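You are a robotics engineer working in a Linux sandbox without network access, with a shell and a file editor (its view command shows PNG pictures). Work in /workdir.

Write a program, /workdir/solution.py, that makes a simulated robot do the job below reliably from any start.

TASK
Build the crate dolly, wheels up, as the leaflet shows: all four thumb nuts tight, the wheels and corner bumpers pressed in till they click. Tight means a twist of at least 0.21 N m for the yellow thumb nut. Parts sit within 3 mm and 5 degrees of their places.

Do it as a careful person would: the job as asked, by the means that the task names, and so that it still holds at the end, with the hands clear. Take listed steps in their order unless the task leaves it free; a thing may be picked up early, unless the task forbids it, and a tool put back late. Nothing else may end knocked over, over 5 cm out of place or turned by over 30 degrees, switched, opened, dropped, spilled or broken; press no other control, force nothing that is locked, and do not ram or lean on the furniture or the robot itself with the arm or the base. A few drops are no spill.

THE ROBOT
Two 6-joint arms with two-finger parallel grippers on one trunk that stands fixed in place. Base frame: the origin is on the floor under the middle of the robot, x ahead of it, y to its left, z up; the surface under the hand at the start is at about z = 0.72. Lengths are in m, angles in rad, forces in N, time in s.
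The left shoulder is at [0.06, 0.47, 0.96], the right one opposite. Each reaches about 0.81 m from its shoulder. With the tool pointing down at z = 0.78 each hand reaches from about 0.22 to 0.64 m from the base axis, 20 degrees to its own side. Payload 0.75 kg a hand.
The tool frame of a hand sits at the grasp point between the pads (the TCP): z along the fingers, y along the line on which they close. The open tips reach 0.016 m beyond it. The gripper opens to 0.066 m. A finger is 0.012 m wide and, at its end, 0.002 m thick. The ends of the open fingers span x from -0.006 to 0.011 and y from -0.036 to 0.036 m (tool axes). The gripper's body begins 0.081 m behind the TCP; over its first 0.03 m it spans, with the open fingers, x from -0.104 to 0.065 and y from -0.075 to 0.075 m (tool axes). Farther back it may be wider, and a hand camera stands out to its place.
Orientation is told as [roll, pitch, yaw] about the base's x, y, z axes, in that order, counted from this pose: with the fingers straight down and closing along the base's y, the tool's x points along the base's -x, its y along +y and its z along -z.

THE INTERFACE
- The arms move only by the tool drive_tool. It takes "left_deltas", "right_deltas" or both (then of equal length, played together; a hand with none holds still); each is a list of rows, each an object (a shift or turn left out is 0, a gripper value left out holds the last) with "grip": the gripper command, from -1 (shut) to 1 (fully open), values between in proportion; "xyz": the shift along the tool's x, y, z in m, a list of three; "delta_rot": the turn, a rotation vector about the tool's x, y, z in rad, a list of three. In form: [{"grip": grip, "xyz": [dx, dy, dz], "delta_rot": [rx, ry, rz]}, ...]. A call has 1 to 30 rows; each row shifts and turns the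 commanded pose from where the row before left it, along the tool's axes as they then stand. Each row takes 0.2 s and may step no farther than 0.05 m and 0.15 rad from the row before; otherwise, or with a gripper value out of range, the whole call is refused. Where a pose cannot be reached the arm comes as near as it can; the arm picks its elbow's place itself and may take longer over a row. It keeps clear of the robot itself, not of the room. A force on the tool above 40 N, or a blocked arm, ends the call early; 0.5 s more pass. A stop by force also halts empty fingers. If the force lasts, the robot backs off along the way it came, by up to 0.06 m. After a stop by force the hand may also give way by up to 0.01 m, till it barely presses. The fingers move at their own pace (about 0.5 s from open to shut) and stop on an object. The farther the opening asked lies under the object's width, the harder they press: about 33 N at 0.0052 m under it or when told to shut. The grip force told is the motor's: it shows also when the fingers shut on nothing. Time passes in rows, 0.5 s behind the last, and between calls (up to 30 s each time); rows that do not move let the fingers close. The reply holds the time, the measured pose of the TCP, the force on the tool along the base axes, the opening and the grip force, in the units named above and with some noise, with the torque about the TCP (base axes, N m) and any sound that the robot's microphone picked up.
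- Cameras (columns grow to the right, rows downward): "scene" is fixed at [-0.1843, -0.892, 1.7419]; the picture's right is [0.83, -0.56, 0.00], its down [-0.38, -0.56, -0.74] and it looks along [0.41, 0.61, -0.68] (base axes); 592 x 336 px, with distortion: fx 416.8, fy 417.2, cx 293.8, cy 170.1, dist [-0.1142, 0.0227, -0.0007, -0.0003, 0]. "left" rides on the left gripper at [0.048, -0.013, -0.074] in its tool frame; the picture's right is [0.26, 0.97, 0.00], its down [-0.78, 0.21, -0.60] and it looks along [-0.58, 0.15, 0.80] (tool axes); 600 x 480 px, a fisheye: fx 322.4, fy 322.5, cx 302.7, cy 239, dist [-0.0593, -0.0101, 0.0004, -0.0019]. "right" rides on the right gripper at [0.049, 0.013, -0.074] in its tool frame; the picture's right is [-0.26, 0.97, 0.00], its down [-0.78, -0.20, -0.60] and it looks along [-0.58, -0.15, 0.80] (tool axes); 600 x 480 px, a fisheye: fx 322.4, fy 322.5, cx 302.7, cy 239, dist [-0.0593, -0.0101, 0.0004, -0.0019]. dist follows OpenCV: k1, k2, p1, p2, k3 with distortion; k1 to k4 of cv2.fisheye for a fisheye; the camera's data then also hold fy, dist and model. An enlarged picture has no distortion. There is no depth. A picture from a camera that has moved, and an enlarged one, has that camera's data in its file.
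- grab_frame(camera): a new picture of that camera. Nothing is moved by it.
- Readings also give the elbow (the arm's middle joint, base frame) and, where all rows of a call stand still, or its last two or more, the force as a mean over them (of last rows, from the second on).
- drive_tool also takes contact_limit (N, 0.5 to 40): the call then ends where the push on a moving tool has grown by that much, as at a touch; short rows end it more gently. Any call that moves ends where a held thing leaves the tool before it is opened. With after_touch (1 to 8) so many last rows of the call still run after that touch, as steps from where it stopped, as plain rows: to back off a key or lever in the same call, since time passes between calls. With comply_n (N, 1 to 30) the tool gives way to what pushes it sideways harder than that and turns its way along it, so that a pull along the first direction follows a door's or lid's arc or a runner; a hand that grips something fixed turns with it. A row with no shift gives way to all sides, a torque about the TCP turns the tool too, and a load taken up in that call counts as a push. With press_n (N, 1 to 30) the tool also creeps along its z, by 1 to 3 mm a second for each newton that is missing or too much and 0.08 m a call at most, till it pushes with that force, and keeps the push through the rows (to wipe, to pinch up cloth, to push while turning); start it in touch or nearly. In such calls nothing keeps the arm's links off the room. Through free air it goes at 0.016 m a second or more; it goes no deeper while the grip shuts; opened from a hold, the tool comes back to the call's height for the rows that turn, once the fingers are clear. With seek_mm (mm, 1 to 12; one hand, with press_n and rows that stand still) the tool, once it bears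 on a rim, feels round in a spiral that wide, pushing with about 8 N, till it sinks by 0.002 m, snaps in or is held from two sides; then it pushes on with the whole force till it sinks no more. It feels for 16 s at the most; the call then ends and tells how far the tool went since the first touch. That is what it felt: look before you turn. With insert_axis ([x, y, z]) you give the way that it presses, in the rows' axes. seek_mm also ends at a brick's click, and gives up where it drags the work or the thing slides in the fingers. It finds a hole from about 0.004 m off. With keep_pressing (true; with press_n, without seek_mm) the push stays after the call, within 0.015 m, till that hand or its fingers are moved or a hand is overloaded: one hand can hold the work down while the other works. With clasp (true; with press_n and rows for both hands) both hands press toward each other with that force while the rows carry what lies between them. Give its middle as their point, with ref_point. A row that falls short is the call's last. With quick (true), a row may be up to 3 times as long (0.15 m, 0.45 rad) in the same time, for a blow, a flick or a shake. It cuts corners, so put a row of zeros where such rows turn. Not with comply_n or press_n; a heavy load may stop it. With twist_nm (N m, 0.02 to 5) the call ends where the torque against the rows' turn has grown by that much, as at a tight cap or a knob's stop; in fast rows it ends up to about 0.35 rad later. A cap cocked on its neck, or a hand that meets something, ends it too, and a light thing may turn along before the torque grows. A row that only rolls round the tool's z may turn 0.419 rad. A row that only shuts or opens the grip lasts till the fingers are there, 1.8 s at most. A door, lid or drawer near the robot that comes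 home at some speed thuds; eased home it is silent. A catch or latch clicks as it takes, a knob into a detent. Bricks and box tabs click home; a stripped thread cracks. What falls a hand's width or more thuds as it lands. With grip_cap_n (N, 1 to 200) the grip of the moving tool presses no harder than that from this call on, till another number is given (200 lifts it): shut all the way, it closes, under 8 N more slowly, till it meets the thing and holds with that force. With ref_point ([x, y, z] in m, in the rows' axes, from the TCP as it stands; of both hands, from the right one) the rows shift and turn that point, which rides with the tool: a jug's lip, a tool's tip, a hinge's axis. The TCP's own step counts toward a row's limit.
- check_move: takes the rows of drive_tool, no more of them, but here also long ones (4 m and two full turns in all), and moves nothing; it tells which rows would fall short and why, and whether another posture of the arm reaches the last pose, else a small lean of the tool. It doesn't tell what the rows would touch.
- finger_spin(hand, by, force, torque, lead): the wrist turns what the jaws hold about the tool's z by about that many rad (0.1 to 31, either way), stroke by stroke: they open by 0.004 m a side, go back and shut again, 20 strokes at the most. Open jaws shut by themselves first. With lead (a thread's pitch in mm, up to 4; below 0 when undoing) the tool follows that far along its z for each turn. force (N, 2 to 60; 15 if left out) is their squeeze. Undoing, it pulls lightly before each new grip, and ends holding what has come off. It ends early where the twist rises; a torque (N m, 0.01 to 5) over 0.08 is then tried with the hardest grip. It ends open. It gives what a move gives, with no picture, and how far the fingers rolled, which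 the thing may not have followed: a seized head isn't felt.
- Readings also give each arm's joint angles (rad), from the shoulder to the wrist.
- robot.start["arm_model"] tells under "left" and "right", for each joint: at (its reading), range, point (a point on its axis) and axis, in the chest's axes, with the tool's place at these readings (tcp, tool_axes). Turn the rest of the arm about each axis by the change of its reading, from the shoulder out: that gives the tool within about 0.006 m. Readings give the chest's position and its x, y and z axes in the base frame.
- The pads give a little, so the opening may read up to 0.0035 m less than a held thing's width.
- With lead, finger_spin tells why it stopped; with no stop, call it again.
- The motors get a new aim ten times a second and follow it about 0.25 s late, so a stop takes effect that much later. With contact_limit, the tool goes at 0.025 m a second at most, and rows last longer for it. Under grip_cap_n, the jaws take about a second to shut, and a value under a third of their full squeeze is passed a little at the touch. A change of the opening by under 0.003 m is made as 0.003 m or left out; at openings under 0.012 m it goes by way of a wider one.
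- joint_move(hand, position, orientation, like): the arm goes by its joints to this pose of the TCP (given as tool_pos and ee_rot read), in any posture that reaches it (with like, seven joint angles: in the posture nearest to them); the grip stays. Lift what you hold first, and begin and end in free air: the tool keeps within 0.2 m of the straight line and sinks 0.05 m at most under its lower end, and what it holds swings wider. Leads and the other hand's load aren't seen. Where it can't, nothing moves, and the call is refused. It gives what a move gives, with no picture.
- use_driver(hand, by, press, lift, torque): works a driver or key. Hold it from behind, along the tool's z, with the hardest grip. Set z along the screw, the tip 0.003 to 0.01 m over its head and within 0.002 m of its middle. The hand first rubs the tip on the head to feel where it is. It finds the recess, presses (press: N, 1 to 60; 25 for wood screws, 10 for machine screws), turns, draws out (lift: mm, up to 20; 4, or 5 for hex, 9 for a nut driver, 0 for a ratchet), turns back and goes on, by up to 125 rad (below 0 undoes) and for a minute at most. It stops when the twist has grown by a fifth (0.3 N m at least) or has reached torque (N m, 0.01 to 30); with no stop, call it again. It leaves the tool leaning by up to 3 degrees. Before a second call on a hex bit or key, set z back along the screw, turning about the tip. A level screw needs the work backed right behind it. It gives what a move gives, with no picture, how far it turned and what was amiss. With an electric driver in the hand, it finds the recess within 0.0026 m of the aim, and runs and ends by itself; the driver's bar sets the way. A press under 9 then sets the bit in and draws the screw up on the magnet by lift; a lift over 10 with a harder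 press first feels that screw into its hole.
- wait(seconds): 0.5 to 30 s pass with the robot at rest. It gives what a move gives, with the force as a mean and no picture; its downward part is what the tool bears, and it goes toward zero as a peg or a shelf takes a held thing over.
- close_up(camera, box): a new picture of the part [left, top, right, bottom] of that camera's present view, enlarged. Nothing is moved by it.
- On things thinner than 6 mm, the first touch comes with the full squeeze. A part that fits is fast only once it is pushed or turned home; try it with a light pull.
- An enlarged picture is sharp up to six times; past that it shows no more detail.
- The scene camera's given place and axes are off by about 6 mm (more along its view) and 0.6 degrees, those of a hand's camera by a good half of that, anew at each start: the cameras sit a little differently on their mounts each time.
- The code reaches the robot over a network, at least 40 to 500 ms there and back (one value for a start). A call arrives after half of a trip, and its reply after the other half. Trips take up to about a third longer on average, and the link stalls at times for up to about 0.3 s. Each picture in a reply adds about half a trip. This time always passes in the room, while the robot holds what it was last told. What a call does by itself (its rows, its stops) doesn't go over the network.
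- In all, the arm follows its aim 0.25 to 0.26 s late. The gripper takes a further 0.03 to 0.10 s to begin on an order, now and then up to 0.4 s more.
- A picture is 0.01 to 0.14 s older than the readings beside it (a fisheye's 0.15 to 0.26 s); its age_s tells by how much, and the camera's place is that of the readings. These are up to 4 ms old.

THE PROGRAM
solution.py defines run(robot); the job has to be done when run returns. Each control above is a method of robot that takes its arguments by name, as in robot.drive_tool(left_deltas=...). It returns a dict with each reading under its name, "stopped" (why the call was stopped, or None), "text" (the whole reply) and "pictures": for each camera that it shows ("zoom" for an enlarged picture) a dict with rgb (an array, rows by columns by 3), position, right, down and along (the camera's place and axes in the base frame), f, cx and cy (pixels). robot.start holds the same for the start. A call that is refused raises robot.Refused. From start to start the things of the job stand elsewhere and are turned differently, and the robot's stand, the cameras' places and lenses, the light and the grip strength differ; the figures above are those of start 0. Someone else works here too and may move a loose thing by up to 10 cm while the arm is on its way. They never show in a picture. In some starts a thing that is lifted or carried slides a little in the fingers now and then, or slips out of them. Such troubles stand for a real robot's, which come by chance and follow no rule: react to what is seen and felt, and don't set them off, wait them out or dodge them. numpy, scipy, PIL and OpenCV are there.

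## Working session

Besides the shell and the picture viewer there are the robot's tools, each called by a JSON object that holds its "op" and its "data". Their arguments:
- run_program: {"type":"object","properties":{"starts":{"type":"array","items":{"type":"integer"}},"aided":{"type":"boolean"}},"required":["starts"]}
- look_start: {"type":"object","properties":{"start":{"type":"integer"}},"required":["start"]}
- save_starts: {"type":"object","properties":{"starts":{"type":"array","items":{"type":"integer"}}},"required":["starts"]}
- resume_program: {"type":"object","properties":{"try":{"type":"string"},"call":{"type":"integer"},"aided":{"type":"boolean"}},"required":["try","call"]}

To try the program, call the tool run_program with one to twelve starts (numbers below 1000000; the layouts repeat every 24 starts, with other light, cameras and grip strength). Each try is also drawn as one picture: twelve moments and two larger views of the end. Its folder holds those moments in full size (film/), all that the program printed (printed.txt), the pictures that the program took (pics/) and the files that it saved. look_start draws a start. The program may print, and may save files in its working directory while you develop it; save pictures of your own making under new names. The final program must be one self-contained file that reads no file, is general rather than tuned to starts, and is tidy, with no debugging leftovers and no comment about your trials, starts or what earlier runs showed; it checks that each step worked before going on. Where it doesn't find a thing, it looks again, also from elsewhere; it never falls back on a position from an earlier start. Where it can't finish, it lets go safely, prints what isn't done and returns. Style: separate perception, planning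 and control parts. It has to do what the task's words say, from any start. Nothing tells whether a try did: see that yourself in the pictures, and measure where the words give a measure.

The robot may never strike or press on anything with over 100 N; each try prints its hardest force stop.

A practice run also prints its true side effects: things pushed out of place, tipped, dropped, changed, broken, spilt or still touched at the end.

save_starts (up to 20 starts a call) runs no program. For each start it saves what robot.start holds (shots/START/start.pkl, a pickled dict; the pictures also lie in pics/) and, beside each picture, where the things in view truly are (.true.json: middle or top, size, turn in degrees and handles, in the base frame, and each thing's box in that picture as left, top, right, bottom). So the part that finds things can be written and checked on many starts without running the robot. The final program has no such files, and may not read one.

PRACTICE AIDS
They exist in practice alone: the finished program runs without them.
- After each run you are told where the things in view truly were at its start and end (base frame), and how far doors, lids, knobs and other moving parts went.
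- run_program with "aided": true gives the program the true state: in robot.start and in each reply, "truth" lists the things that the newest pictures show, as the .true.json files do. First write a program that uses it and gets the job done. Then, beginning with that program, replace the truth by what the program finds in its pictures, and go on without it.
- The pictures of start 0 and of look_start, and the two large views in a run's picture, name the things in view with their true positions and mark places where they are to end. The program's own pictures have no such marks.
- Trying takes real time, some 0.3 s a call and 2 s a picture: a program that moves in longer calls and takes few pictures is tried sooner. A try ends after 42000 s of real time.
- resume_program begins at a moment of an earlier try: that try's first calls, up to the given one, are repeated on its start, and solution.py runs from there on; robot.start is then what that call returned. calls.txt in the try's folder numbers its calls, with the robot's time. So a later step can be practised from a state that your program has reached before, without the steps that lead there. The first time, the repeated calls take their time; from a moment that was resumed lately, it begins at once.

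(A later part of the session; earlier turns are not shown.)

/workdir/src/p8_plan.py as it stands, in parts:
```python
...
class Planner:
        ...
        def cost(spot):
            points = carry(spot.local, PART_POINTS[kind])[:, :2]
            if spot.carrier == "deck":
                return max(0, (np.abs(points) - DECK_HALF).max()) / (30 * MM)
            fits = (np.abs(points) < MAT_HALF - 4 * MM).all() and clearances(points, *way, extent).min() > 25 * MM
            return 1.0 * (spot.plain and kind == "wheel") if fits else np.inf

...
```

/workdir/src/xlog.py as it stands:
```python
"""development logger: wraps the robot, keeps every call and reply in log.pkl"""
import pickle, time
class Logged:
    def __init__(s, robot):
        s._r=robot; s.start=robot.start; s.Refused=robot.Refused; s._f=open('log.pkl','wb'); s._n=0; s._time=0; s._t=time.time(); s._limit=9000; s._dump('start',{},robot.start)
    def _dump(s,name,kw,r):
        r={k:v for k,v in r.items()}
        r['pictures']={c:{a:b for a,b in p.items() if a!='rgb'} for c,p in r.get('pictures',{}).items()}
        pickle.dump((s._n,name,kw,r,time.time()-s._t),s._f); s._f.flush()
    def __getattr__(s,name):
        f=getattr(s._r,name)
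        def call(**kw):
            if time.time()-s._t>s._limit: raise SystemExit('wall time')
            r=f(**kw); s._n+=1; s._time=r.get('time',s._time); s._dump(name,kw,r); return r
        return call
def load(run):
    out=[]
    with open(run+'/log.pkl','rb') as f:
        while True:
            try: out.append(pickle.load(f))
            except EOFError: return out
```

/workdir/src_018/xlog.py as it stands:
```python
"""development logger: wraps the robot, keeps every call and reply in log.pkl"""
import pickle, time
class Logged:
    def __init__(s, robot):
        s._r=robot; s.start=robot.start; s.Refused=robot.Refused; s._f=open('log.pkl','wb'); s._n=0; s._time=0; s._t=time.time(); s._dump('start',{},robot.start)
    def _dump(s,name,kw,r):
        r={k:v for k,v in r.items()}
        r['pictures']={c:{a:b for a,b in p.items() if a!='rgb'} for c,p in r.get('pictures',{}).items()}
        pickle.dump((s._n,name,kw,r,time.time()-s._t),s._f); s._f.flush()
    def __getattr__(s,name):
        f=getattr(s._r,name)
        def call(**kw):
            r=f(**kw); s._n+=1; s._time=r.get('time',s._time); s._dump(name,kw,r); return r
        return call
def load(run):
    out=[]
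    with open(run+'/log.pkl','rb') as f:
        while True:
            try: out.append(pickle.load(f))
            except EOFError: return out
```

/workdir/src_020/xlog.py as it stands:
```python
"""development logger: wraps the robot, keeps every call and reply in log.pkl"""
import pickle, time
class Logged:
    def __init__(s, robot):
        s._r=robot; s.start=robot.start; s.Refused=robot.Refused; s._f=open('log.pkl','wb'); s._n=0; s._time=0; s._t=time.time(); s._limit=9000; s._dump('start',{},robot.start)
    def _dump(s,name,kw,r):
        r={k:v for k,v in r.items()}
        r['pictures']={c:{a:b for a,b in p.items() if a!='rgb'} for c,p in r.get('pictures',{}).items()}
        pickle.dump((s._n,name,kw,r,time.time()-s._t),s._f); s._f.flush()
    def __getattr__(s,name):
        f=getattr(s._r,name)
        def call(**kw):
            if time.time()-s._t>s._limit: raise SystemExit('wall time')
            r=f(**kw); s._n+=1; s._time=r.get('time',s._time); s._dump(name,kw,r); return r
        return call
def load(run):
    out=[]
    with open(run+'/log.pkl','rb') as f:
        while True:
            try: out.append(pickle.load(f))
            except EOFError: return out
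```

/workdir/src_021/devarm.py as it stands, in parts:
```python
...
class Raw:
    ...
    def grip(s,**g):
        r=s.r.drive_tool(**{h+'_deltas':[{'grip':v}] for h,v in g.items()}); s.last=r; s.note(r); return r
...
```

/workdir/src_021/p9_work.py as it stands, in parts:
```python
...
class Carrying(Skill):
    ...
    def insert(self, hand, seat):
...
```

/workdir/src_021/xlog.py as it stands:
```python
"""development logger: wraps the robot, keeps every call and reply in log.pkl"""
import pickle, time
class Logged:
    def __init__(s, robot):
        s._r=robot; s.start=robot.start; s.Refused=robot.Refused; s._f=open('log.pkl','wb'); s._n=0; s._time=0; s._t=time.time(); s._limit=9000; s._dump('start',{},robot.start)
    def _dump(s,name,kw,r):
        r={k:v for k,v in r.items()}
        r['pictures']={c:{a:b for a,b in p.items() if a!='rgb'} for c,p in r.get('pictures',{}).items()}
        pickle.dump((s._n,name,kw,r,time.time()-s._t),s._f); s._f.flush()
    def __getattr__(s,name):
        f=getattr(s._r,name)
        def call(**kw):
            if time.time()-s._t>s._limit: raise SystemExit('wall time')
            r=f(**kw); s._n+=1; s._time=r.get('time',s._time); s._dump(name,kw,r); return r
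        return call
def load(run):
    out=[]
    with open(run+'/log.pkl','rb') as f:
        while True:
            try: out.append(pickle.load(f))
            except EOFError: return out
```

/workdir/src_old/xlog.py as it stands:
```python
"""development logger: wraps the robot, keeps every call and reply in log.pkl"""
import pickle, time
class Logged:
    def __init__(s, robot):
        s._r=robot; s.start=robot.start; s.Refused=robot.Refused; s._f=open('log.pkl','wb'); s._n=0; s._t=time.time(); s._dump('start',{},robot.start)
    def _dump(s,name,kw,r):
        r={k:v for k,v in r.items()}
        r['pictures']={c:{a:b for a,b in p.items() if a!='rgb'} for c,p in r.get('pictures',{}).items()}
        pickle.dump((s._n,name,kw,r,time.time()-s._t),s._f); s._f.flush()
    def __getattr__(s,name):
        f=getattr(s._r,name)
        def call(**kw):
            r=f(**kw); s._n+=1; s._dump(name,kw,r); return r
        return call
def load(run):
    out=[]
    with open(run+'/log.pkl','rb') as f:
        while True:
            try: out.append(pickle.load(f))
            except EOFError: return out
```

{"op": "run_program", "data": {"starts": [48,49,50,51,52,53,54,55,56,57,58,59]}}

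```text
start 48: the program ran to its end; ended at 1816 s after 1060 calls; force stops 0; side effects: none; picture: runs/021_start48/film.png
truly, at the start (base frame, m): dolly brace middle [0.307, 0.142, 0.74], turned -90.0 degrees; dolly brace middle [0.307, -0.202, 0.74], turned -90.0 degrees; wheel fork middle [0.415, 0.228, 0.747], turned -90.0 degrees; wheel fork middle [0.542, 0.228, 0.747], turned -90.0 degrees; wheel fork middle [0.415, -0.288, 0.747], turned -90.0 degrees; wheel fork middle [0.542, -0.288, 0.747], turned -90.0 degrees; yellow thumb nut middle [0.249, 0.135, 0.728], turned 79.0 degrees; dolly wheel middle [0.541, 0.473, 0.739], turned 72.0 degrees; corner bumper middle [0.436, 0.355, 0.736], turned -78.0 degrees; yellow thumb nut middle [0.456, 0.426, 0.728], turned 94.0 degrees; dolly wheel middle [0.61, 0.34, 0.745], turned -20.0 degrees; corner bumper middle [0.547, 0.363, 0.736], turned -90.0 degrees; yellow thumb nut middle [0.377, -0.355, 0.734], turned -90.0 degrees; dolly wheel middle [0.457, -0.358, 0.751], turned -90.0 degrees; corner bumper middle [0.395, -0.44, 0.736], turned 124.0 degrees; yellow thumb nut middle [0.295, -0.425, 0.734], turned 109.0 degrees
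truly, at the end (base frame, m): dolly brace middle [0.453, -0.02, 0.748], turned -88.0 degrees; dolly brace middle [0.32, -0.025, 0.752], turned -88.0 degrees; wheel fork middle [0.318, 0.081, 0.777], turned -178.0 degrees; wheel fork middle [0.45, 0.087, 0.773], turned -177.0 degrees; wheel fork middle [0.459, -0.126, 0.773], turned 2.0 degrees; wheel fork middle [0.326, -0.13, 0.777], turned 2.0 degrees; dolly wheel middle [0.541, 0.473, 0.739], turned 72.0 degrees; corner bumper middle [0.436, 0.354, 0.736], turned -78.0 degrees; yellow thumb nut middle [0.319, 0.048, 0.767], turned -146.0 degrees; dolly wheel middle [0.61, 0.339, 0.745], turned -21.0 degrees; corner bumper middle [0.547, 0.362, 0.736], turned -90.0 degrees; yellow thumb nut middle [0.325, -0.096, 0.767], turned -75.0 degrees; dolly wheel middle [0.457, -0.359, 0.751], turned -90.0 degrees; corner bumper middle [0.395, -0.441, 0.736], turned 124.0 degrees; yellow thumb nut middle [0.456, -0.091, 0.763], turned -103.0 degrees; dolly wheel middle [0.582, -0.354, 0.745], turned -34.0 degrees
Not done: far left nut, far left wheel, far left bumper, far right wheel, far right bumper, near left wheel, near left bumper, near right wheel, near right bumper

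start 49: the program ran to its end; ended at 927 s after 563 calls; force stops 0; side effects: none; picture: runs/021_start49/film.png
truly, at the start (base frame, m): dolly brace middle [0.307, 0.092, 0.74], turned -90.0 degrees; dolly brace middle [0.307, -0.252, 0.74], turned -90.0 degrees; wheel fork middle [0.415, 0.178, 0.747], turned -90.0 degrees; wheel fork middle [0.542, 0.178, 0.747], turned -90.0 degrees; wheel fork middle [0.415, -0.338, 0.747], turned -90.0 degrees; wheel fork middle [0.542, -0.338, 0.747], turned -90.0 degrees; yellow thumb nut middle [0.401, 0.243, 0.734], turned 26.0 degrees; dolly wheel middle [0.57, 0.423, 0.739], turned 91.0 degrees; corner bumper middle [0.337, 0.352, 0.734], turned -52.0 degrees; yellow thumb nut middle [0.318, 0.298, 0.734], turned 89.0 degrees; dolly wheel middle [0.606, 0.255, 0.745], turned -88.0 degrees; corner bumper middle [0.547, 0.313, 0.736], turned -90.0 degrees; yellow thumb nut middle [0.377, -0.405, 0.734], turned -90.0 degrees; dolly wheel middle [0.457, -0.408, 0.751], turned -90.0 degrees; corner bumper middle [0.603, -0.524, 0.73], turned -42.0 degrees; yellow thumb nut middle [0.545, -0.529, 0.728], turned 175.0 degrees
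truly, at the end (base frame, m): dolly brace middle [0.461, -0.032, 0.748], turned -92.0 degrees; dolly brace middle [0.328, -0.029, 0.752], turned -92.0 degrees; wheel fork middle [0.333, 0.077, 0.777], turned 178.0 degrees; wheel fork middle [0.465, 0.074, 0.773], turned 178.0 degrees; wheel fork middle [0.458, -0.139, 0.773], turned -2.0 degrees; wheel fork middle [0.326, -0.135, 0.777], turned -2.0 degrees; yellow thumb nut middle [0.463, 0.039, 0.766], turned 71.0 degrees; dolly wheel middle [0.57, 0.423, 0.739], turned 91.0 degrees; corner bumper middle [0.337, 0.353, 0.734], turned -52.0 degrees; yellow thumb nut middle [0.318, 0.298, 0.734], turned 89.0 degrees; dolly wheel middle [0.606, 0.255, 0.745], turned -89.0 degrees; corner bumper middle [0.547, 0.313, 0.736], turned -90.0 degrees; yellow thumb nut middle [0.377, -0.405, 0.734], turned -90.0 degrees; dolly wheel middle [0.457, -0.408, 0.751], turned -90.0 degrees; corner bumper middle [0.603, -0.524, 0.73], turned -42.0 degrees; yellow thumb nut middle [0.458, -0.105, 0.763], turned 129.0 degrees
Not done: far left nut, far left wheel, far left bumper, far right wheel, far right bumper, near left nut, near left wheel, near left bumper, near right nut, near right wheel, near right bumper
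stopped early

start 50: the program ran to its end; ended at 1767 s after 1105 calls; force stops 0; side effects: none; picture: runs/021_start50/film.png
truly, at the start (base frame, m): dolly brace middle [0.307, 0.142, 0.74], turned -90.0 degrees; dolly brace middle [0.307, -0.202, 0.74], turned -90.0 degrees; wheel fork middle [0.399, 0.306, 0.747], turned 176.0 degrees; wheel fork middle [0.543, 0.228, 0.747], turned -90.0 degrees; wheel fork middle [0.415, -0.288, 0.747], turned -90.0 degrees; wheel fork middle [0.542, -0.288, 0.747], turned -90.0 degrees; yellow thumb nut middle [0.471, 0.346, 0.734], turned 111.0 degrees; dolly wheel middle [0.487, 0.439, 0.739], turned -55.0 degrees; corner bumper middle [0.295, 0.389, 0.736], turned 38.0 degrees; yellow thumb nut middle [0.452, 0.28, 0.734], turned -10.0 degrees; dolly wheel middle [0.547, 0.298, 0.751], turned -90.0 degrees; corner bumper middle [0.547, 0.363, 0.736], turned -90.0 degrees; yellow thumb nut middle [0.377, -0.355, 0.734], turned -90.0 degrees; dolly wheel middle [0.457, -0.358, 0.751], turned -90.0 degrees; corner bumper middle [0.457, -0.485, 0.73], turned -59.0 degrees; yellow thumb nut middle [0.377, -0.42, 0.734], turned -90.0 degrees
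truly, at the end (base frame, m): dolly brace middle [0.547, -0.032, 0.746], turned -90.0 degrees; dolly brace middle [0.414, -0.032, 0.746], turned -90.0 degrees; wheel fork middle [0.548, 0.075, 0.771], turned 180.0 degrees; wheel fork middle [0.416, 0.075, 0.771], turned 180.0 degrees; wheel fork middle [0.547, -0.138, 0.771], turned 0.0 degrees; wheel fork middle [0.415, -0.137, 0.771], turned 0.0 degrees; yellow thumb nut middle [0.547, 0.04, 0.761], turned 64.0 degrees; dolly wheel middle [0.416, 0.103, 0.784], turned -180.0 degrees; corner bumper middle [0.37, 0.156, 0.753], turned -17.0 degrees; yellow thumb nut middle [0.415, 0.041, 0.761], turned -73.0 degrees; dolly wheel middle [0.548, 0.104, 0.784], turned -1.0 degrees; corner bumper middle [0.594, 0.155, 0.753], turned -62.0 degrees; yellow thumb nut middle [0.415, -0.103, 0.761], turned 24.0 degrees; dolly wheel middle [0.547, -0.166, 0.784], turned 0.0 degrees; corner bumper middle [0.592, -0.219, 0.753], turned 166.0 degrees; yellow thumb nut middle [0.547, -0.104, 0.761], turned -3.0 degrees
The dolly is built.

start 51: the program ran to its end; ended at 1760 s after 1060 calls; force stops 0; side effects: none; picture: runs/021_start51/film.png
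truly, at the start (base frame, m): dolly brace middle [0.357, 0.192, 0.74], turned -90.0 degrees; dolly brace middle [0.357, -0.152, 0.74], turned -90.0 degrees; wheel fork middle [0.465, 0.32, 0.747], turned 17.0 degrees; wheel fork middle [0.593, 0.278, 0.747], turned -90.0 degrees; wheel fork middle [0.465, -0.238, 0.747], turned -90.0 degrees; wheel fork middle [0.632, -0.248, 0.747], turned -80.0 degrees; yellow thumb nut middle [0.548, 0.519, 0.728], turned 76.0 degrees; dolly wheel middle [0.464, 0.417, 0.745], turned 83.0 degrees; corner bumper middle [0.467, 0.498, 0.73], turned -68.0 degrees; yellow thumb nut middle [0.523, 0.428, 0.734], turned 78.0 degrees; dolly wheel middle [0.595, 0.358, 0.745], turned 167.0 degrees; corner bumper middle [0.597, 0.413, 0.736], turned -90.0 degrees; yellow thumb nut middle [0.427, -0.305, 0.734], turned -90.0 degrees; dolly wheel middle [0.507, -0.308, 0.751], turned -90.0 degrees; corner bumper middle [0.413, -0.392, 0.736], turned -114.0 degrees; yellow thumb nut middle [0.671, -0.387, 0.731], turned -89.0 degrees
truly, at the end (base frame, m): dolly brace middle [0.469, 0.02, 0.746], turned -91.0 degrees; dolly brace middle [0.601, 0.018, 0.746], turned -91.0 degrees; wheel fork middle [0.603, 0.124, 0.771], turned 179.0 degrees; wheel fork middle [0.47, 0.125, 0.771], turned 179.0 degrees; wheel fork middle [0.468, -0.087, 0.771], turned -1.0 degrees; wheel fork middle [0.6, -0.088, 0.771], turned -1.0 degrees; yellow thumb nut middle [0.47, 0.091, 0.761], turned -83.0 degrees; dolly wheel middle [0.471, 0.154, 0.784], turned 179.0 degrees; corner bumper middle [0.649, 0.204, 0.753], turned 141.0 degrees; yellow thumb nut middle [0.602, 0.09, 0.761], turned 100.0 degrees; dolly wheel middle [0.603, 0.152, 0.784],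 turned 179.0 degrees; corner bumper middle [0.425, 0.207, 0.753], turned 60.0 degrees; yellow thumb nut middle [0.6, -0.054, 0.761], turned -103.0 degrees; dolly wheel middle [0.6, -0.117, 0.784], turned -1.0 degrees; corner bumper middle [0.645, -0.17, 0.753], turned 150.0 degrees; yellow thumb nut middle [0.468, -0.053, 0.761], turned -160.0 degrees
The dolly is built.

start 52: the program ran to its end; ended at 2256 s after 1124 calls; force stops 0; side effects: dolly deck is still touched; picture: runs/021_start52/film.png
truly, at the start (base frame, m): dolly brace middle [0.307, 0.192, 0.74], turned -90.0 degrees; dolly brace middle [0.307, -0.152, 0.74], turned -90.0 degrees; wheel fork middle [0.424, 0.295, 0.747], turned 12.0 degrees; wheel fork middle [0.543, 0.278, 0.747], turned -90.0 degrees; wheel fork middle [0.415, -0.238, 0.747], turned -90.0 degrees; wheel fork middle [0.542, -0.238, 0.747], turned -90.0 degrees; yellow thumb nut middle [0.333, 0.521, 0.728], turned 113.0 degrees; dolly wheel middle [0.282, 0.436, 0.745], turned 131.0 degrees; corner bumper middle [0.503, 0.506, 0.73], turned 13.0 degrees; yellow thumb nut middle [0.354, 0.45, 0.728], turned 78.0 degrees; dolly wheel middle [0.505, 0.391, 0.745], turned 116.0 degrees; corner bumper middle [0.607, 0.405, 0.736], turned -158.0 degrees; yellow thumb nut middle [0.377, -0.305, 0.734], turned -90.0 degrees; dolly wheel middle [0.429, -0.304, 0.745], turned -79.0 degrees; corner bumper middle [0.436, -0.422, 0.73], turned 65.0 degrees; yellow thumb nut middle [0.515, -0.337, 0.734], turned 171.0 degrees
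truly, at the end (base frame, m): dolly brace middle [0.329, 0.007, 0.765], turned -89.0 degrees; dolly brace middle [0.461, 0.009, 0.752], turned -90.0 degrees; wheel fork middle [0.463, 0.115, 0.776], turned -180.0 degrees; wheel fork middle [0.33, 0.114, 0.789], turned -179.0 degrees; wheel fork middle [0.333, -0.098, 0.789], turned 0.0 degrees; wheel fork middle [0.464, -0.097, 0.776], turned 1.0 degrees; yellow thumb nut middle [0.33, 0.08, 0.78], turned -37.0 degrees; dolly wheel middle [0.282, 0.436, 0.745], turned 130.0 degrees; yellow thumb nut middle [0.312, 0.121, 0.734], turned -10.0 degrees; dolly wheel middle [0.505, 0.391, 0.745], turned 116.0 degrees; corner bumper middle [0.607, 0.405, 0.736], turned -158.0 degrees; yellow thumb nut middle [0.336, 0.082, 0.796], turned 118.0 degrees; dolly wheel middle [0.429, -0.304, 0.745], turned -78.0 degrees; corner bumper middle [0.436, -0.422, 0.73], turned 65.0 degrees; yellow thumb nut middle [0.331, -0.064, 0.779], turned -120.0 degrees; dolly wheel middle [0.627, -0.303, 0.739], turned -8.0 degrees
stopped early

start 53: the program ran to its end; ended at 2515 s after 1457 calls; force stops 0; side effects: none; picture: runs/021_start53/film.png
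truly, at the start (base frame, m): dolly brace middle [0.407, 0.192, 0.74], turned -90.0 degrees; dolly brace middle [0.407, -0.152, 0.74], turned -90.0 degrees; wheel fork middle [0.515, 0.278, 0.747], turned -90.0 degrees; wheel fork middle [0.642, 0.278, 0.747], turned -90.0 degrees; wheel fork middle [0.515, -0.238, 0.747], turned -90.0 degrees; wheel fork middle [0.642, -0.238, 0.747], turned -90.0 degrees; yellow thumb nut middle [0.388, 0.487, 0.728], turned -164.0 degrees; dolly wheel middle [0.486, 0.464, 0.739], turned 5.0 degrees; corner bumper middle [0.5, 0.408, 0.736], turned -1.0 degrees; yellow thumb nut middle [0.634, 0.494, 0.728], turned 96.0 degrees; dolly wheel middle [0.691, 0.34, 0.745], turned 10.0 degrees; corner bumper middle [0.674, 0.414, 0.736], turned -180.0 degrees; yellow thumb nut middle [0.499, -0.313, 0.734], turned -145.0 degrees; dolly wheel middle [0.557, -0.308, 0.751], turned -90.0 degrees; corner bumper middle [0.729, -0.433, 0.73], turned 81.0 degrees; yellow thumb nut middle [0.391, -0.382, 0.734], turned -8.0 degrees
truly, at the end (base frame, m): dolly brace middle [0.518, 0.018, 0.746], turned -90.0 degrees; dolly brace middle [0.649, 0.019, 0.746], turned -90.0 degrees; wheel fork middle [0.65, 0.125, 0.771], turned -180.0 degrees; wheel fork middle [0.518, 0.125, 0.771], turned 180.0 degrees; wheel fork middle [0.65, -0.087, 0.771], turned 0.0 degrees; wheel fork middle [0.518, -0.087, 0.771], turned 0.0 degrees; yellow thumb nut middle [0.517, 0.091, 0.761], turned 95.0 degrees; dolly wheel middle [0.518, 0.154, 0.784], turned 180.0 degrees; corner bumper middle [0.695, 0.206, 0.753], turned 123.0 degrees; yellow thumb nut middle [0.649, 0.091, 0.761], turned 146.0 degrees; dolly wheel middle [0.649, 0.154, 0.784], turned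 -180.0 degrees; corner bumper middle [0.471, 0.206, 0.753], turned -60.0 degrees; yellow thumb nut middle [0.65, -0.053, 0.761], turned -55.0 degrees; dolly wheel middle [0.65, -0.115, 0.784], turned 0.0 degrees; corner bumper middle [0.472, -0.168, 0.753], turned -166.0 degrees; yellow thumb nut middle [0.518, -0.053, 0.761], turned 76.0 degrees
The dolly is built.

start 54: the program ran to its end; ended at 1385 s after 835 calls; force stops 0; side effects: none; picture: runs/021_start54/film.png
truly, at the start (base frame, m): dolly brace middle [0.357, 0.042, 0.74], turned -90.0 degrees; dolly brace middle [0.357, -0.302, 0.74], turned -90.0 degrees; wheel fork middle [0.466, 0.128, 0.747], turned -90.0 degrees; wheel fork middle [0.593, 0.128, 0.747], turned -90.0 degrees; wheel fork middle [0.474, -0.401, 0.747], turned 88.0 degrees; wheel fork middle [0.592, -0.388, 0.747], turned -90.0 degrees; yellow thumb nut middle [0.369, 0.256, 0.734], turned 127.0 degrees; dolly wheel middle [0.438, 0.307, 0.739], turned 94.0 degrees; corner bumper middle [0.535, 0.343, 0.73], turned -173.0 degrees; yellow thumb nut middle [0.301, 0.106, 0.728], turned -121.0 degrees; dolly wheel middle [0.597, 0.198, 0.751], turned -90.0 degrees; corner bumper middle [0.62, 0.267, 0.736], turned -64.0 degrees; yellow thumb nut middle [0.427, -0.455, 0.734], turned -90.0 degrees; dolly wheel middle [0.507, -0.458, 0.751], turned -90.0 degrees; corner bumper middle [0.651, -0.532, 0.736], turned 112.0 degrees; yellow thumb nut middle [0.515, -0.579, 0.728], turned -114.0 degrees
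truly, at the end (base frame, m): dolly brace middle [0.423, -0.109, 0.752], turned -90.0 degrees; dolly brace middle [0.29, -0.11, 0.752], turned -89.0 degrees; wheel fork middle [0.289, -0.003, 0.777], turned -179.0 degrees; wheel fork middle [0.422, -0.003, 0.777], turned -180.0 degrees; wheel fork middle [0.292, -0.217, 0.777], turned 0.0 degrees; wheel fork middle [0.424, -0.215, 0.777], turned 1.0 degrees; yellow thumb nut middle [0.42, -0.036, 0.788], turned 46.0 degrees; dolly wheel middle [0.438, 0.307, 0.739], turned 94.0 degrees; corner bumper middle [0.535, 0.343, 0.73], turned -173.0 degrees; yellow thumb nut middle [0.29, -0.038, 0.767], turned 10.0 degrees; dolly wheel middle [0.598, 0.198, 0.751], turned -90.0 degrees; corner bumper middle [0.621, 0.267, 0.736], turned -64.0 degrees; yellow thumb nut middle [0.423, -0.181, 0.767], turned 41.0 degrees; dolly wheel middle [0.508, -0.458, 0.751], turned -90.0 degrees; corner bumper middle [0.651, -0.532, 0.736], turned 112.0 degrees; yellow thumb nut middle [0.291, -0.182, 0.767], turned -114.0 degrees
Not done: far left nut, far left wheel, far left bumper, far right wheel, far right bumper, near left wheel, near left bumper, near right wheel, near right bumper

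start 55: the program ran to its end; ended at 748 s after 475 calls; force stops 0; side effects: none; picture: runs/021_start55/film.png
truly, at the start (base frame, m): dolly brace middle [0.357, 0.192, 0.74], turned -90.0 degrees; dolly brace middle [0.357, -0.152, 0.74], turned -90.0 degrees; wheel fork middle [0.478, 0.486, 0.741], turned -87.0 degrees; wheel fork middle [0.637, 0.258, 0.747], turned -90.0 degrees; wheel fork middle [0.47, -0.222, 0.747], turned -104.0 degrees; wheel fork middle [0.592, -0.238, 0.747], turned -90.0 degrees; yellow thumb nut middle [0.293, 0.08, 0.728], turned 54.0 degrees; dolly wheel middle [0.434, 0.364, 0.745], turned -110.0 degrees; corner bumper middle [0.451, 0.286, 0.736], turned -113.0 degrees; yellow thumb nut middle [0.296, 0.211, 0.728], turned 114.0 degrees; dolly wheel middle [0.597, 0.348, 0.751], turned -90.0 degrees; corner bumper middle [0.664, 0.332, 0.736], turned 86.0 degrees; yellow thumb nut middle [0.427, -0.305, 0.734], turned -90.0 degrees; dolly wheel middle [0.507, -0.308, 0.751], turned -90.0 degrees; corner bumper middle [0.336, -0.375, 0.736], turned 3.0 degrees; yellow thumb nut middle [0.416, -0.395, 0.734], turned 46.0 degrees
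truly, at the end (base frame, m): dolly brace middle [0.337, 0.019, 0.754], turned -88.0 degrees; dolly brace middle [0.468, 0.025, 0.749], turned -88.0 degrees; wheel fork middle [0.465, 0.131, 0.774], turned -178.0 degrees; wheel fork middle [0.333, 0.126, 0.779], turned -177.0 degrees; wheel fork middle [0.473, -0.082, 0.773], turned 2.0 degrees; wheel fork middle [0.342, -0.086, 0.779], turned 2.0 degrees; yellow thumb nut middle [0.552, 0.295, 0.734], turned -95.0 degrees; dolly wheel middle [0.434, 0.364, 0.745], turned -112.0 degrees; corner bumper middle [0.451, 0.286, 0.736], turned -113.0 degrees; yellow thumb nut middle [0.594, 0.405, 0.734], turned 70.0 degrees; yellow thumb nut middle [0.471, -0.047, 0.768], turned 135.0 degrees; dolly wheel middle [0.507, -0.308, 0.751], turned -90.0 degrees; corner bumper middle [0.336, -0.375, 0.736], turned 3.0 degrees; yellow thumb nut middle [0.416, -0.395, 0.734], turned 46.0 degrees; corner bumper middle [0.52, -0.412, 0.734], turned 103.0 degrees; barcode reader clear key middle [0.366, 0.638, 0.763], slid to -0.0 (shut 0.0, open 0.002)
truly, parts that move: barcode reader clear key slides from 0 (shut) to 2 (open) mm: -0 at the start, -0 to -0 on the way, -0 at the end
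Not done: far left nut, far left wheel, far left bumper, far right nut, far right wheel, far right bumper, near left nut, near left wheel, near left bumper, near right nut, near right wheel, near right bumper
stopped early

start 56: the program ran to its end; ended at 1872 s after 1190 calls; force stops 0; side effects: none; picture: runs/021_start56/film.png
truly, at the start (base frame, m): dolly brace middle [0.357, 0.092, 0.74], turned -90.0 degrees; dolly brace middle [0.357, -0.252, 0.74], turned -90.0 degrees; wheel fork middle [0.466, 0.178, 0.747], turned -90.0 degrees; wheel fork middle [0.604, 0.18, 0.747], turned 81.0 degrees; wheel fork middle [0.465, -0.338, 0.747], turned -90.0 degrees; wheel fork middle [0.601, -0.339, 0.747], turned 84.0 degrees; yellow thumb nut middle [0.646, 0.397, 0.728], turned -13.0 degrees; dolly wheel middle [0.51, 0.305, 0.745], turned -168.0 degrees; corner bumper middle [0.574, 0.412, 0.73], turned 60.0 degrees; yellow thumb nut middle [0.403, 0.305, 0.734], turned -116.0 degrees; dolly wheel middle [0.656, 0.273, 0.745], turned 71.0 degrees; corner bumper middle [0.597, 0.313, 0.736], turned -90.0 degrees; yellow thumb nut middle [0.427, -0.405, 0.734], turned -90.0 degrees; dolly wheel middle [0.507, -0.408, 0.751], turned -90.0 degrees; corner bumper middle [0.539, -0.507, 0.735], turned 172.0 degrees; yellow thumb nut middle [0.336, -0.508, 0.731], turned 143.0 degrees
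truly, at the end (base frame, m): dolly brace middle [0.596, -0.081, 0.746], turned -90.0 degrees; dolly brace middle [0.465, -0.079, 0.746], turned -90.0 degrees; wheel fork middle [0.598, 0.026, 0.771], turned 180.0 degrees; wheel fork middle [0.466, 0.026, 0.771], turned 180.0 degrees; wheel fork middle [0.597, -0.187, 0.771], turned 0.0 degrees; wheel fork middle [0.465, -0.186, 0.771], turned 0.0 degrees; yellow thumb nut middle [0.465, -0.008, 0.761], turned -49.0 degrees; dolly wheel middle [0.598, 0.054, 0.784], turned 179.0 degrees; corner bumper middle [0.42, 0.107, 0.753], turned 43.0 degrees; yellow thumb nut middle [0.597, -0.009, 0.761], turned 132.0 degrees; dolly wheel middle [0.467, 0.055, 0.784], turned 180.0 degrees; corner bumper middle [0.644, 0.106, 0.753], turned 134.0 degrees; yellow thumb nut middle [0.597, -0.153, 0.761], turned -80.0 degrees; dolly wheel middle [0.597, -0.215, 0.784], turned 0.0 degrees; corner bumper middle [0.418, -0.267, 0.753], turned -127.0 degrees; yellow thumb nut middle [0.465, -0.152, 0.761], turned -152.0 degrees
The dolly is built.

start 57: the program ran to its end; ended at 270 s after 141 calls; force stops 0; side effects: none; picture: runs/021_start57/film.png
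truly, at the start (base frame, m): dolly brace middle [0.307, 0.142, 0.74], turned -90.0 degrees; dolly brace middle [0.307, -0.202, 0.74], turned -90.0 degrees; wheel fork middle [0.416, 0.228, 0.747], turned -90.0 degrees; wheel fork middle [0.543, 0.228, 0.747], turned -90.0 degrees; wheel fork middle [0.439, -0.271, 0.747], turned 84.0 degrees; wheel fork middle [0.557, -0.275, 0.747], turned 77.0 degrees; yellow thumb nut middle [0.368, 0.352, 0.734], turned -64.0 degrees; dolly wheel middle [0.403, 0.434, 0.739], turned 92.0 degrees; corner bumper middle [0.251, 0.202, 0.73], turned 154.0 degrees; yellow thumb nut middle [0.273, 0.431, 0.728], turned -73.0 degrees; dolly wheel middle [0.504, 0.29, 0.745], turned 20.0 degrees; yellow thumb nut middle [0.373, -0.336, 0.734], turned 96.0 degrees; dolly wheel middle [0.457, -0.358, 0.751], turned -90.0 degrees; corner bumper middle [0.323, -0.482, 0.73], turned 171.0 degrees; yellow thumb nut middle [0.584, -0.412, 0.734], turned -97.0 degrees; dolly wheel middle [0.547, -0.358, 0.751], turned -90.0 degrees
truly, at the end (base frame, m): dolly brace middle [0.44, -0.024, 0.761], turned -90.0 degrees; dolly brace middle [0.326, -0.028, 0.752], turned -90.0 degrees; wheel fork middle [0.519, 0.207, 0.747], turned -66.0 degrees; wheel fork middle [0.603, 0.258, 0.747], turned -64.0 degrees; wheel fork middle [0.439, -0.271, 0.747], turned 84.0 degrees; yellow thumb nut middle [0.368, 0.352, 0.734], turned -64.0 degrees; dolly wheel middle [0.403, 0.434, 0.739], turned 92.0 degrees; corner bumper middle [0.251, 0.202, 0.73], turned 154.0 degrees; yellow thumb nut middle [0.273, 0.431, 0.728], turned -73.0 degrees; dolly wheel middle [0.504, 0.29, 0.745], turned 21.0 degrees; corner bumper middle [0.524, 0.368, 0.736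], turned 135.0 degrees; yellow thumb nut middle [0.373, -0.336, 0.734], turned 96.0 degrees; dolly wheel middle [0.457, -0.358, 0.751], turned -90.0 degrees; corner bumper middle [0.323, -0.482, 0.73], turned 171.0 degrees; yellow thumb nut middle [0.584, -0.412, 0.734], turned -97.0 degrees; dolly wheel middle [0.547, -0.358, 0.751], turned -90.0 degrees
Not done: far brace, far left fork, far left nut, far left wheel, far left bumper, far right fork, far right nut, far right wheel, far right bumper, near left fork, near left nut, near left wheel, near left bumper, near right fork, near right nut, near right wheel, near right bumper

start 58: the program ran to its end; ended at 1130 s after 637 calls; force stops 0; side effects: none; picture: runs/021_start58/film.png
truly, at the start (base frame, m): dolly brace middle [0.407, 0.042, 0.74], turned -90.0 degrees; dolly brace middle [0.407, -0.302, 0.74], turned -90.0 degrees; wheel fork middle [0.587, 0.384, 0.741], turned 9.0 degrees; wheel fork middle [0.643, 0.128, 0.747], turned -90.0 degrees; wheel fork middle [0.515, -0.388, 0.747], turned -90.0 degrees; wheel fork middle [0.648, -0.389, 0.747], turned 63.0 degrees; yellow thumb nut middle [0.386, 0.259, 0.734], turned 166.0 degrees; dolly wheel middle [0.531, 0.139, 0.745], turned -83.0 degrees; corner bumper middle [0.443, 0.336, 0.73], turned 55.0 degrees; yellow thumb nut middle [0.502, 0.212, 0.734], turned 101.0 degrees; dolly wheel middle [0.647, 0.198, 0.751], turned -90.0 degrees; corner bumper middle [0.647, 0.263, 0.736], turned -90.0 degrees; yellow thumb nut middle [0.36, -0.379, 0.728], turned -175.0 degrees; dolly wheel middle [0.557, -0.458, 0.751], turned -90.0 degrees; corner bumper middle [0.638, -0.583, 0.73], turned 179.0 degrees; yellow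 thumb nut middle [0.725, -0.579, 0.728], turned -12.0 degrees
truly, at the end (base frame, m): dolly brace middle [0.397, -0.165, 0.755], turned -120.0 degrees; dolly brace middle [0.286, -0.098, 0.731], turned 60.0 degrees; wheel fork middle [0.333, -0.006, 0.767], turned 148.0 degrees; wheel fork middle [0.444, -0.074, 0.791], turned 148.0 degrees; wheel fork middle [0.338, -0.257, 0.768], turned -31.0 degrees; wheel fork middle [0.227, -0.189, 0.743], turned -31.0 degrees; yellow thumb nut middle [0.318, -0.036, 0.753], turned -60.0 degrees; dolly wheel middle [0.531, 0.139, 0.745], turned -84.0 degrees; corner bumper middle [0.443, 0.336, 0.73], turned 55.0 degrees; yellow thumb nut middle [0.502, 0.212, 0.734], turned 101.0 degrees; dolly wheel middle [0.647, 0.198, 0.751], turned -90.0 degrees; corner bumper middle [0.647, 0.263, 0.736], turned -90.0 degrees; yellow thumb nut middle [0.357, -0.227, 0.762], turned -170.0 degrees; dolly wheel middle [0.557, -0.458, 0.751], turned -90.0 degrees; corner bumper middle [0.638, -0.583, 0.73], turned 179.0 degrees; yellow thumb nut middle [0.725, -0.579, 0.728], turned -12.0 degrees
truly, parts that move: barcode reader clear key slides from 0 (shut) to 2 (open) mm: -0 at the start, -0 to -0 on the way, -0 at the end
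Not done: far left nut, far left wheel, far left bumper, far right wheel, far right bumper, near left nut, near left wheel, near left bumper, near right nut, near right wheel, near right bumper
stopped early

start 59: the program ran to its end; ended at 424 s after 202 calls; force stops 0; side effects: none; picture: runs/021_start59/film.png
truly, at the start (base frame, m): dolly brace middle [0.307, 0.142, 0.74], turned -90.0 degrees; dolly brace middle [0.307, -0.202, 0.74], turned -90.0 degrees; wheel fork middle [0.416, 0.228, 0.747], turned -90.0 degrees; wheel fork middle [0.543, 0.228, 0.747], turned -90.0 degrees; wheel fork middle [0.409, -0.306, 0.747], turned 92.0 degrees; wheel fork middle [0.542, -0.288, 0.747], turned -90.0 degrees; yellow thumb nut middle [0.292, 0.359, 0.734], turned -82.0 degrees; dolly wheel middle [0.405, 0.299, 0.745], turned -161.0 degrees; corner bumper middle [0.46, 0.404, 0.734], turned 79.0 degrees; yellow thumb nut middle [0.319, 0.437, 0.728], turned -122.0 degrees; dolly wheel middle [0.547, 0.298, 0.751], turned -90.0 degrees; corner bumper middle [0.568, 0.362, 0.736], turned -150.0 degrees; yellow thumb nut middle [0.377, -0.355, 0.734], turned -90.0 degrees; dolly wheel middle [0.457, -0.358, 0.751], turned -90.0 degrees; corner bumper middle [0.414, -0.436, 0.736], turned -15.0 degrees; yellow thumb nut middle [0.603, -0.428, 0.734], turned -16.0 degrees
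truly, at the end (base frame, m): dolly brace middle [0.498, -0.013, 0.747], turned -93.0 degrees; dolly brace middle [0.328, -0.012, 0.752], turned -91.0 degrees; wheel fork middle [0.416, 0.228, 0.747], turned -90.0 degrees; wheel fork middle [0.543, 0.228, 0.747], turned -90.0 degrees; wheel fork middle [0.41, -0.306, 0.747], turned 92.0 degrees; wheel fork middle [0.543, -0.288, 0.747], turned -90.0 degrees; yellow thumb nut middle [0.292, 0.359, 0.734], turned -82.0 degrees; dolly wheel middle [0.405, 0.299, 0.745], turned -161.0 degrees; yellow thumb nut middle [0.319, 0.437, 0.728], turned -122.0 degrees; dolly wheel middle [0.547, 0.298, 0.751], turned -90.0 degrees; yellow thumb nut middle [0.377, -0.355, 0.734], turned -90.0 degrees; dolly wheel middle [0.457, -0.358, 0.751], turned -90.0 degrees; corner bumper middle [0.414, -0.436, 0.736], turned -15.0 degrees; yellow thumb nut middle [0.603, -0.428, 0.734], turned -16.0 degrees; dolly wheel middle [0.605, -0.351, 0.745], turned 39.0 degrees; corner bumper middle [0.517, -0.471, 0.73], turned -65.0 degrees
Not done: far brace, far left fork, far left nut, far left wheel, far left bumper, far right fork, far right nut, far right wheel, far right bumper, near left fork, near left nut, near left wheel, near left bumper, near right fork, near right nut, near right wheel, near right bumper
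```

```bash
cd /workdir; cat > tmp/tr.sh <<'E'
#!/bin/bash
# troubles of a run, each with the step before it
for d in /workdir/runs/$1*; do echo "== ${d##*_} wall $(python3 -c "
import sys; sys.path.insert(0,'/workdir/src')
from xlog import load
print(int(load('$d')[-1][4]))")"; awk '/ STEP /{s=$0; sub(/^[0-9]+ STEP /,"",s); sub(/ grip.*to /," > ",s); sub(/ cost.*/,"",s); gsub(/\[[^]]*\]/,"",s); n=$1; if(s=="None")print $1,"None"} /TROUBLE/{t=$0; sub(/^[0-9]+ TROUBLE /,"",t); sub(/stopped in row [0-9]+ \([a-z]+ hand\): /,"S:",t); print n"-"$1, substr(s,1,36), "|", substr(t,1,42); s=""} /SEARCH|FORGET/{print substr($0,1,50)}' $d/x.txt; done
E
chmod +x tmp/tr.sh; tmp/tr.sh 021
```

```text
== start48 wall 4038
615-668 carry left nut  > far left | the far left nut does not go on
671 SEARCH nut 0
674-677 carry left nut  > far left | the nut lies otherwise than it seemed
700-860 fasten left nut far left | the far left nut is not on its seat
860 SEARCH nut 0
909 SEARCH nut 1
959 SEARCH nut 2
1009 SEARCH nut 3
1059 None
1059 None
1059 None
1059 None
== start49 wall 2111
167-211 carry left fork  > far left | something is in the way of the hand
450-471 fasten left nut far left | the arm cannot go there
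471-483 fasten left nut far left | the arm cannot go there
483-496 fasten left nut far left | the arm cannot go there
496-509 fasten left nut far left | the arm cannot go there
509-518 fasten left nut far left | the arm cannot go there
518-528 fasten left nut far left | the arm cannot go there
528-541 fasten left nut far left | the arm cannot go there
541-553 fasten left nut far left | the arm cannot go there
553-562 fasten left nut far left | the arm cannot go there
== start50 wall 3826
622-750 fasten right nut far right | S:the held thing left the tool; the comman
== start51 wall 4898
== start52 wall 9007
152-201 carry right fork  > far right | something is in the way of the hand
152-203  | the fork has slid too far in the hand
428-471 carry left nut  > near left | the near left nut is not on its seat
471 SEARCH nut 0
500-641 fasten left nut near left | the near left nut is not on its seat
641 SEARCH nut 0
692 SEARCH nut 1
742 SEARCH nut 2
792 SEARCH nut 3
842-898 carry left nut  > near left | the near left nut does not go on
906-955 carry left nut  > near left | the near left nut does not go on
963-1016 carry left nut  > near left | the near left nut does not go on
1019-1039 carry right nut  > near left | something is in the way of the hand
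1048-1097 carry left nut  > near left | the near left nut does not go on
== start53 wall 5155
36 SEARCH nut 0
263-267 carry left fork  > near left | the fork is no longer there
267 SEARCH fork 0
294 SEARCH nut 1
632-671 carry right nut  > near right | the deck is not where it was
687-720 carry right nut  > near right | the deck is not where it was
754-847 fasten right nut near right | the deck is not where it was
870-889 carry left nut  > near left | the deck is not where it was
906-919 carry left nut  > near left | the deck is not where it was
936-981 carry left nut  > near left | the near left nut does not go on
== start54 wall 3055
633-684 carry left nut  > far left | the arm cannot go there
687 SEARCH nut 0
738 SEARCH nut 1
786 SEARCH nut 2
817 None
821 None
823-829 carry right nut  > far left | the nut lies otherwise than it seemed
829 None
832 None
== start55 wall 1336
181-185 carry left brace  > far | the brace is no longer there
185 SEARCH brace 0
356-372 fasten right nut far right | the arm cannot go there
372-384 fasten right nut far right | the arm cannot go there
384-397 fasten right nut far right | the arm cannot go there
397-410 fasten right nut far right | the arm cannot go there
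410-424 fasten right nut far right | the arm cannot go there
424-437 fasten right nut far right | the arm cannot go there
437-448 fasten right nut far right | the arm cannot go there
448-459 fasten right nut far right | the arm cannot go there
459-474 fasten right nut far right | the arm cannot go there
== start56 wall 3992
199-203 carry right fork  > near right | the fork is no longer there
203 SEARCH fork 0
== start57 wall 400
64-82 carry right brace  > far | S:the held thing left the tool; the comman
82 SEARCH brace 0
90 FORGET fork [507.1 227.  725. ]
96 FORGET fork [387.5 228.4 725.4]
102 SEARCH fork 0
130 None
134 None
136 None
138 None
== start58 wall 2150
185-202 carry left fork  > far left | S:the held thing left the tool; the comman
202 SEARCH fork 0
438-540 fasten right nut near left | the deck is not where it was
549-554 fasten left nut near left | the deck is not where it was
561-566 fasten left nut near left | the deck is not where it was
573-576 fasten right nut near left | the deck is not where it was
585-588 fasten right nut near left | the deck is not where it was
597-602 fasten left nut near left | the deck is not where it was
609-613 fasten right nut near left | the deck is not where it was
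622-626 fasten left nut near left | the deck is not where it was
633-636 fasten left nut near left | the deck is not where it was
== start59 wall 888
67-128 carry right brace  > far | the far brace does not go on
131 SEARCH brace 0
183 None
189 None
193 None
197 None
```

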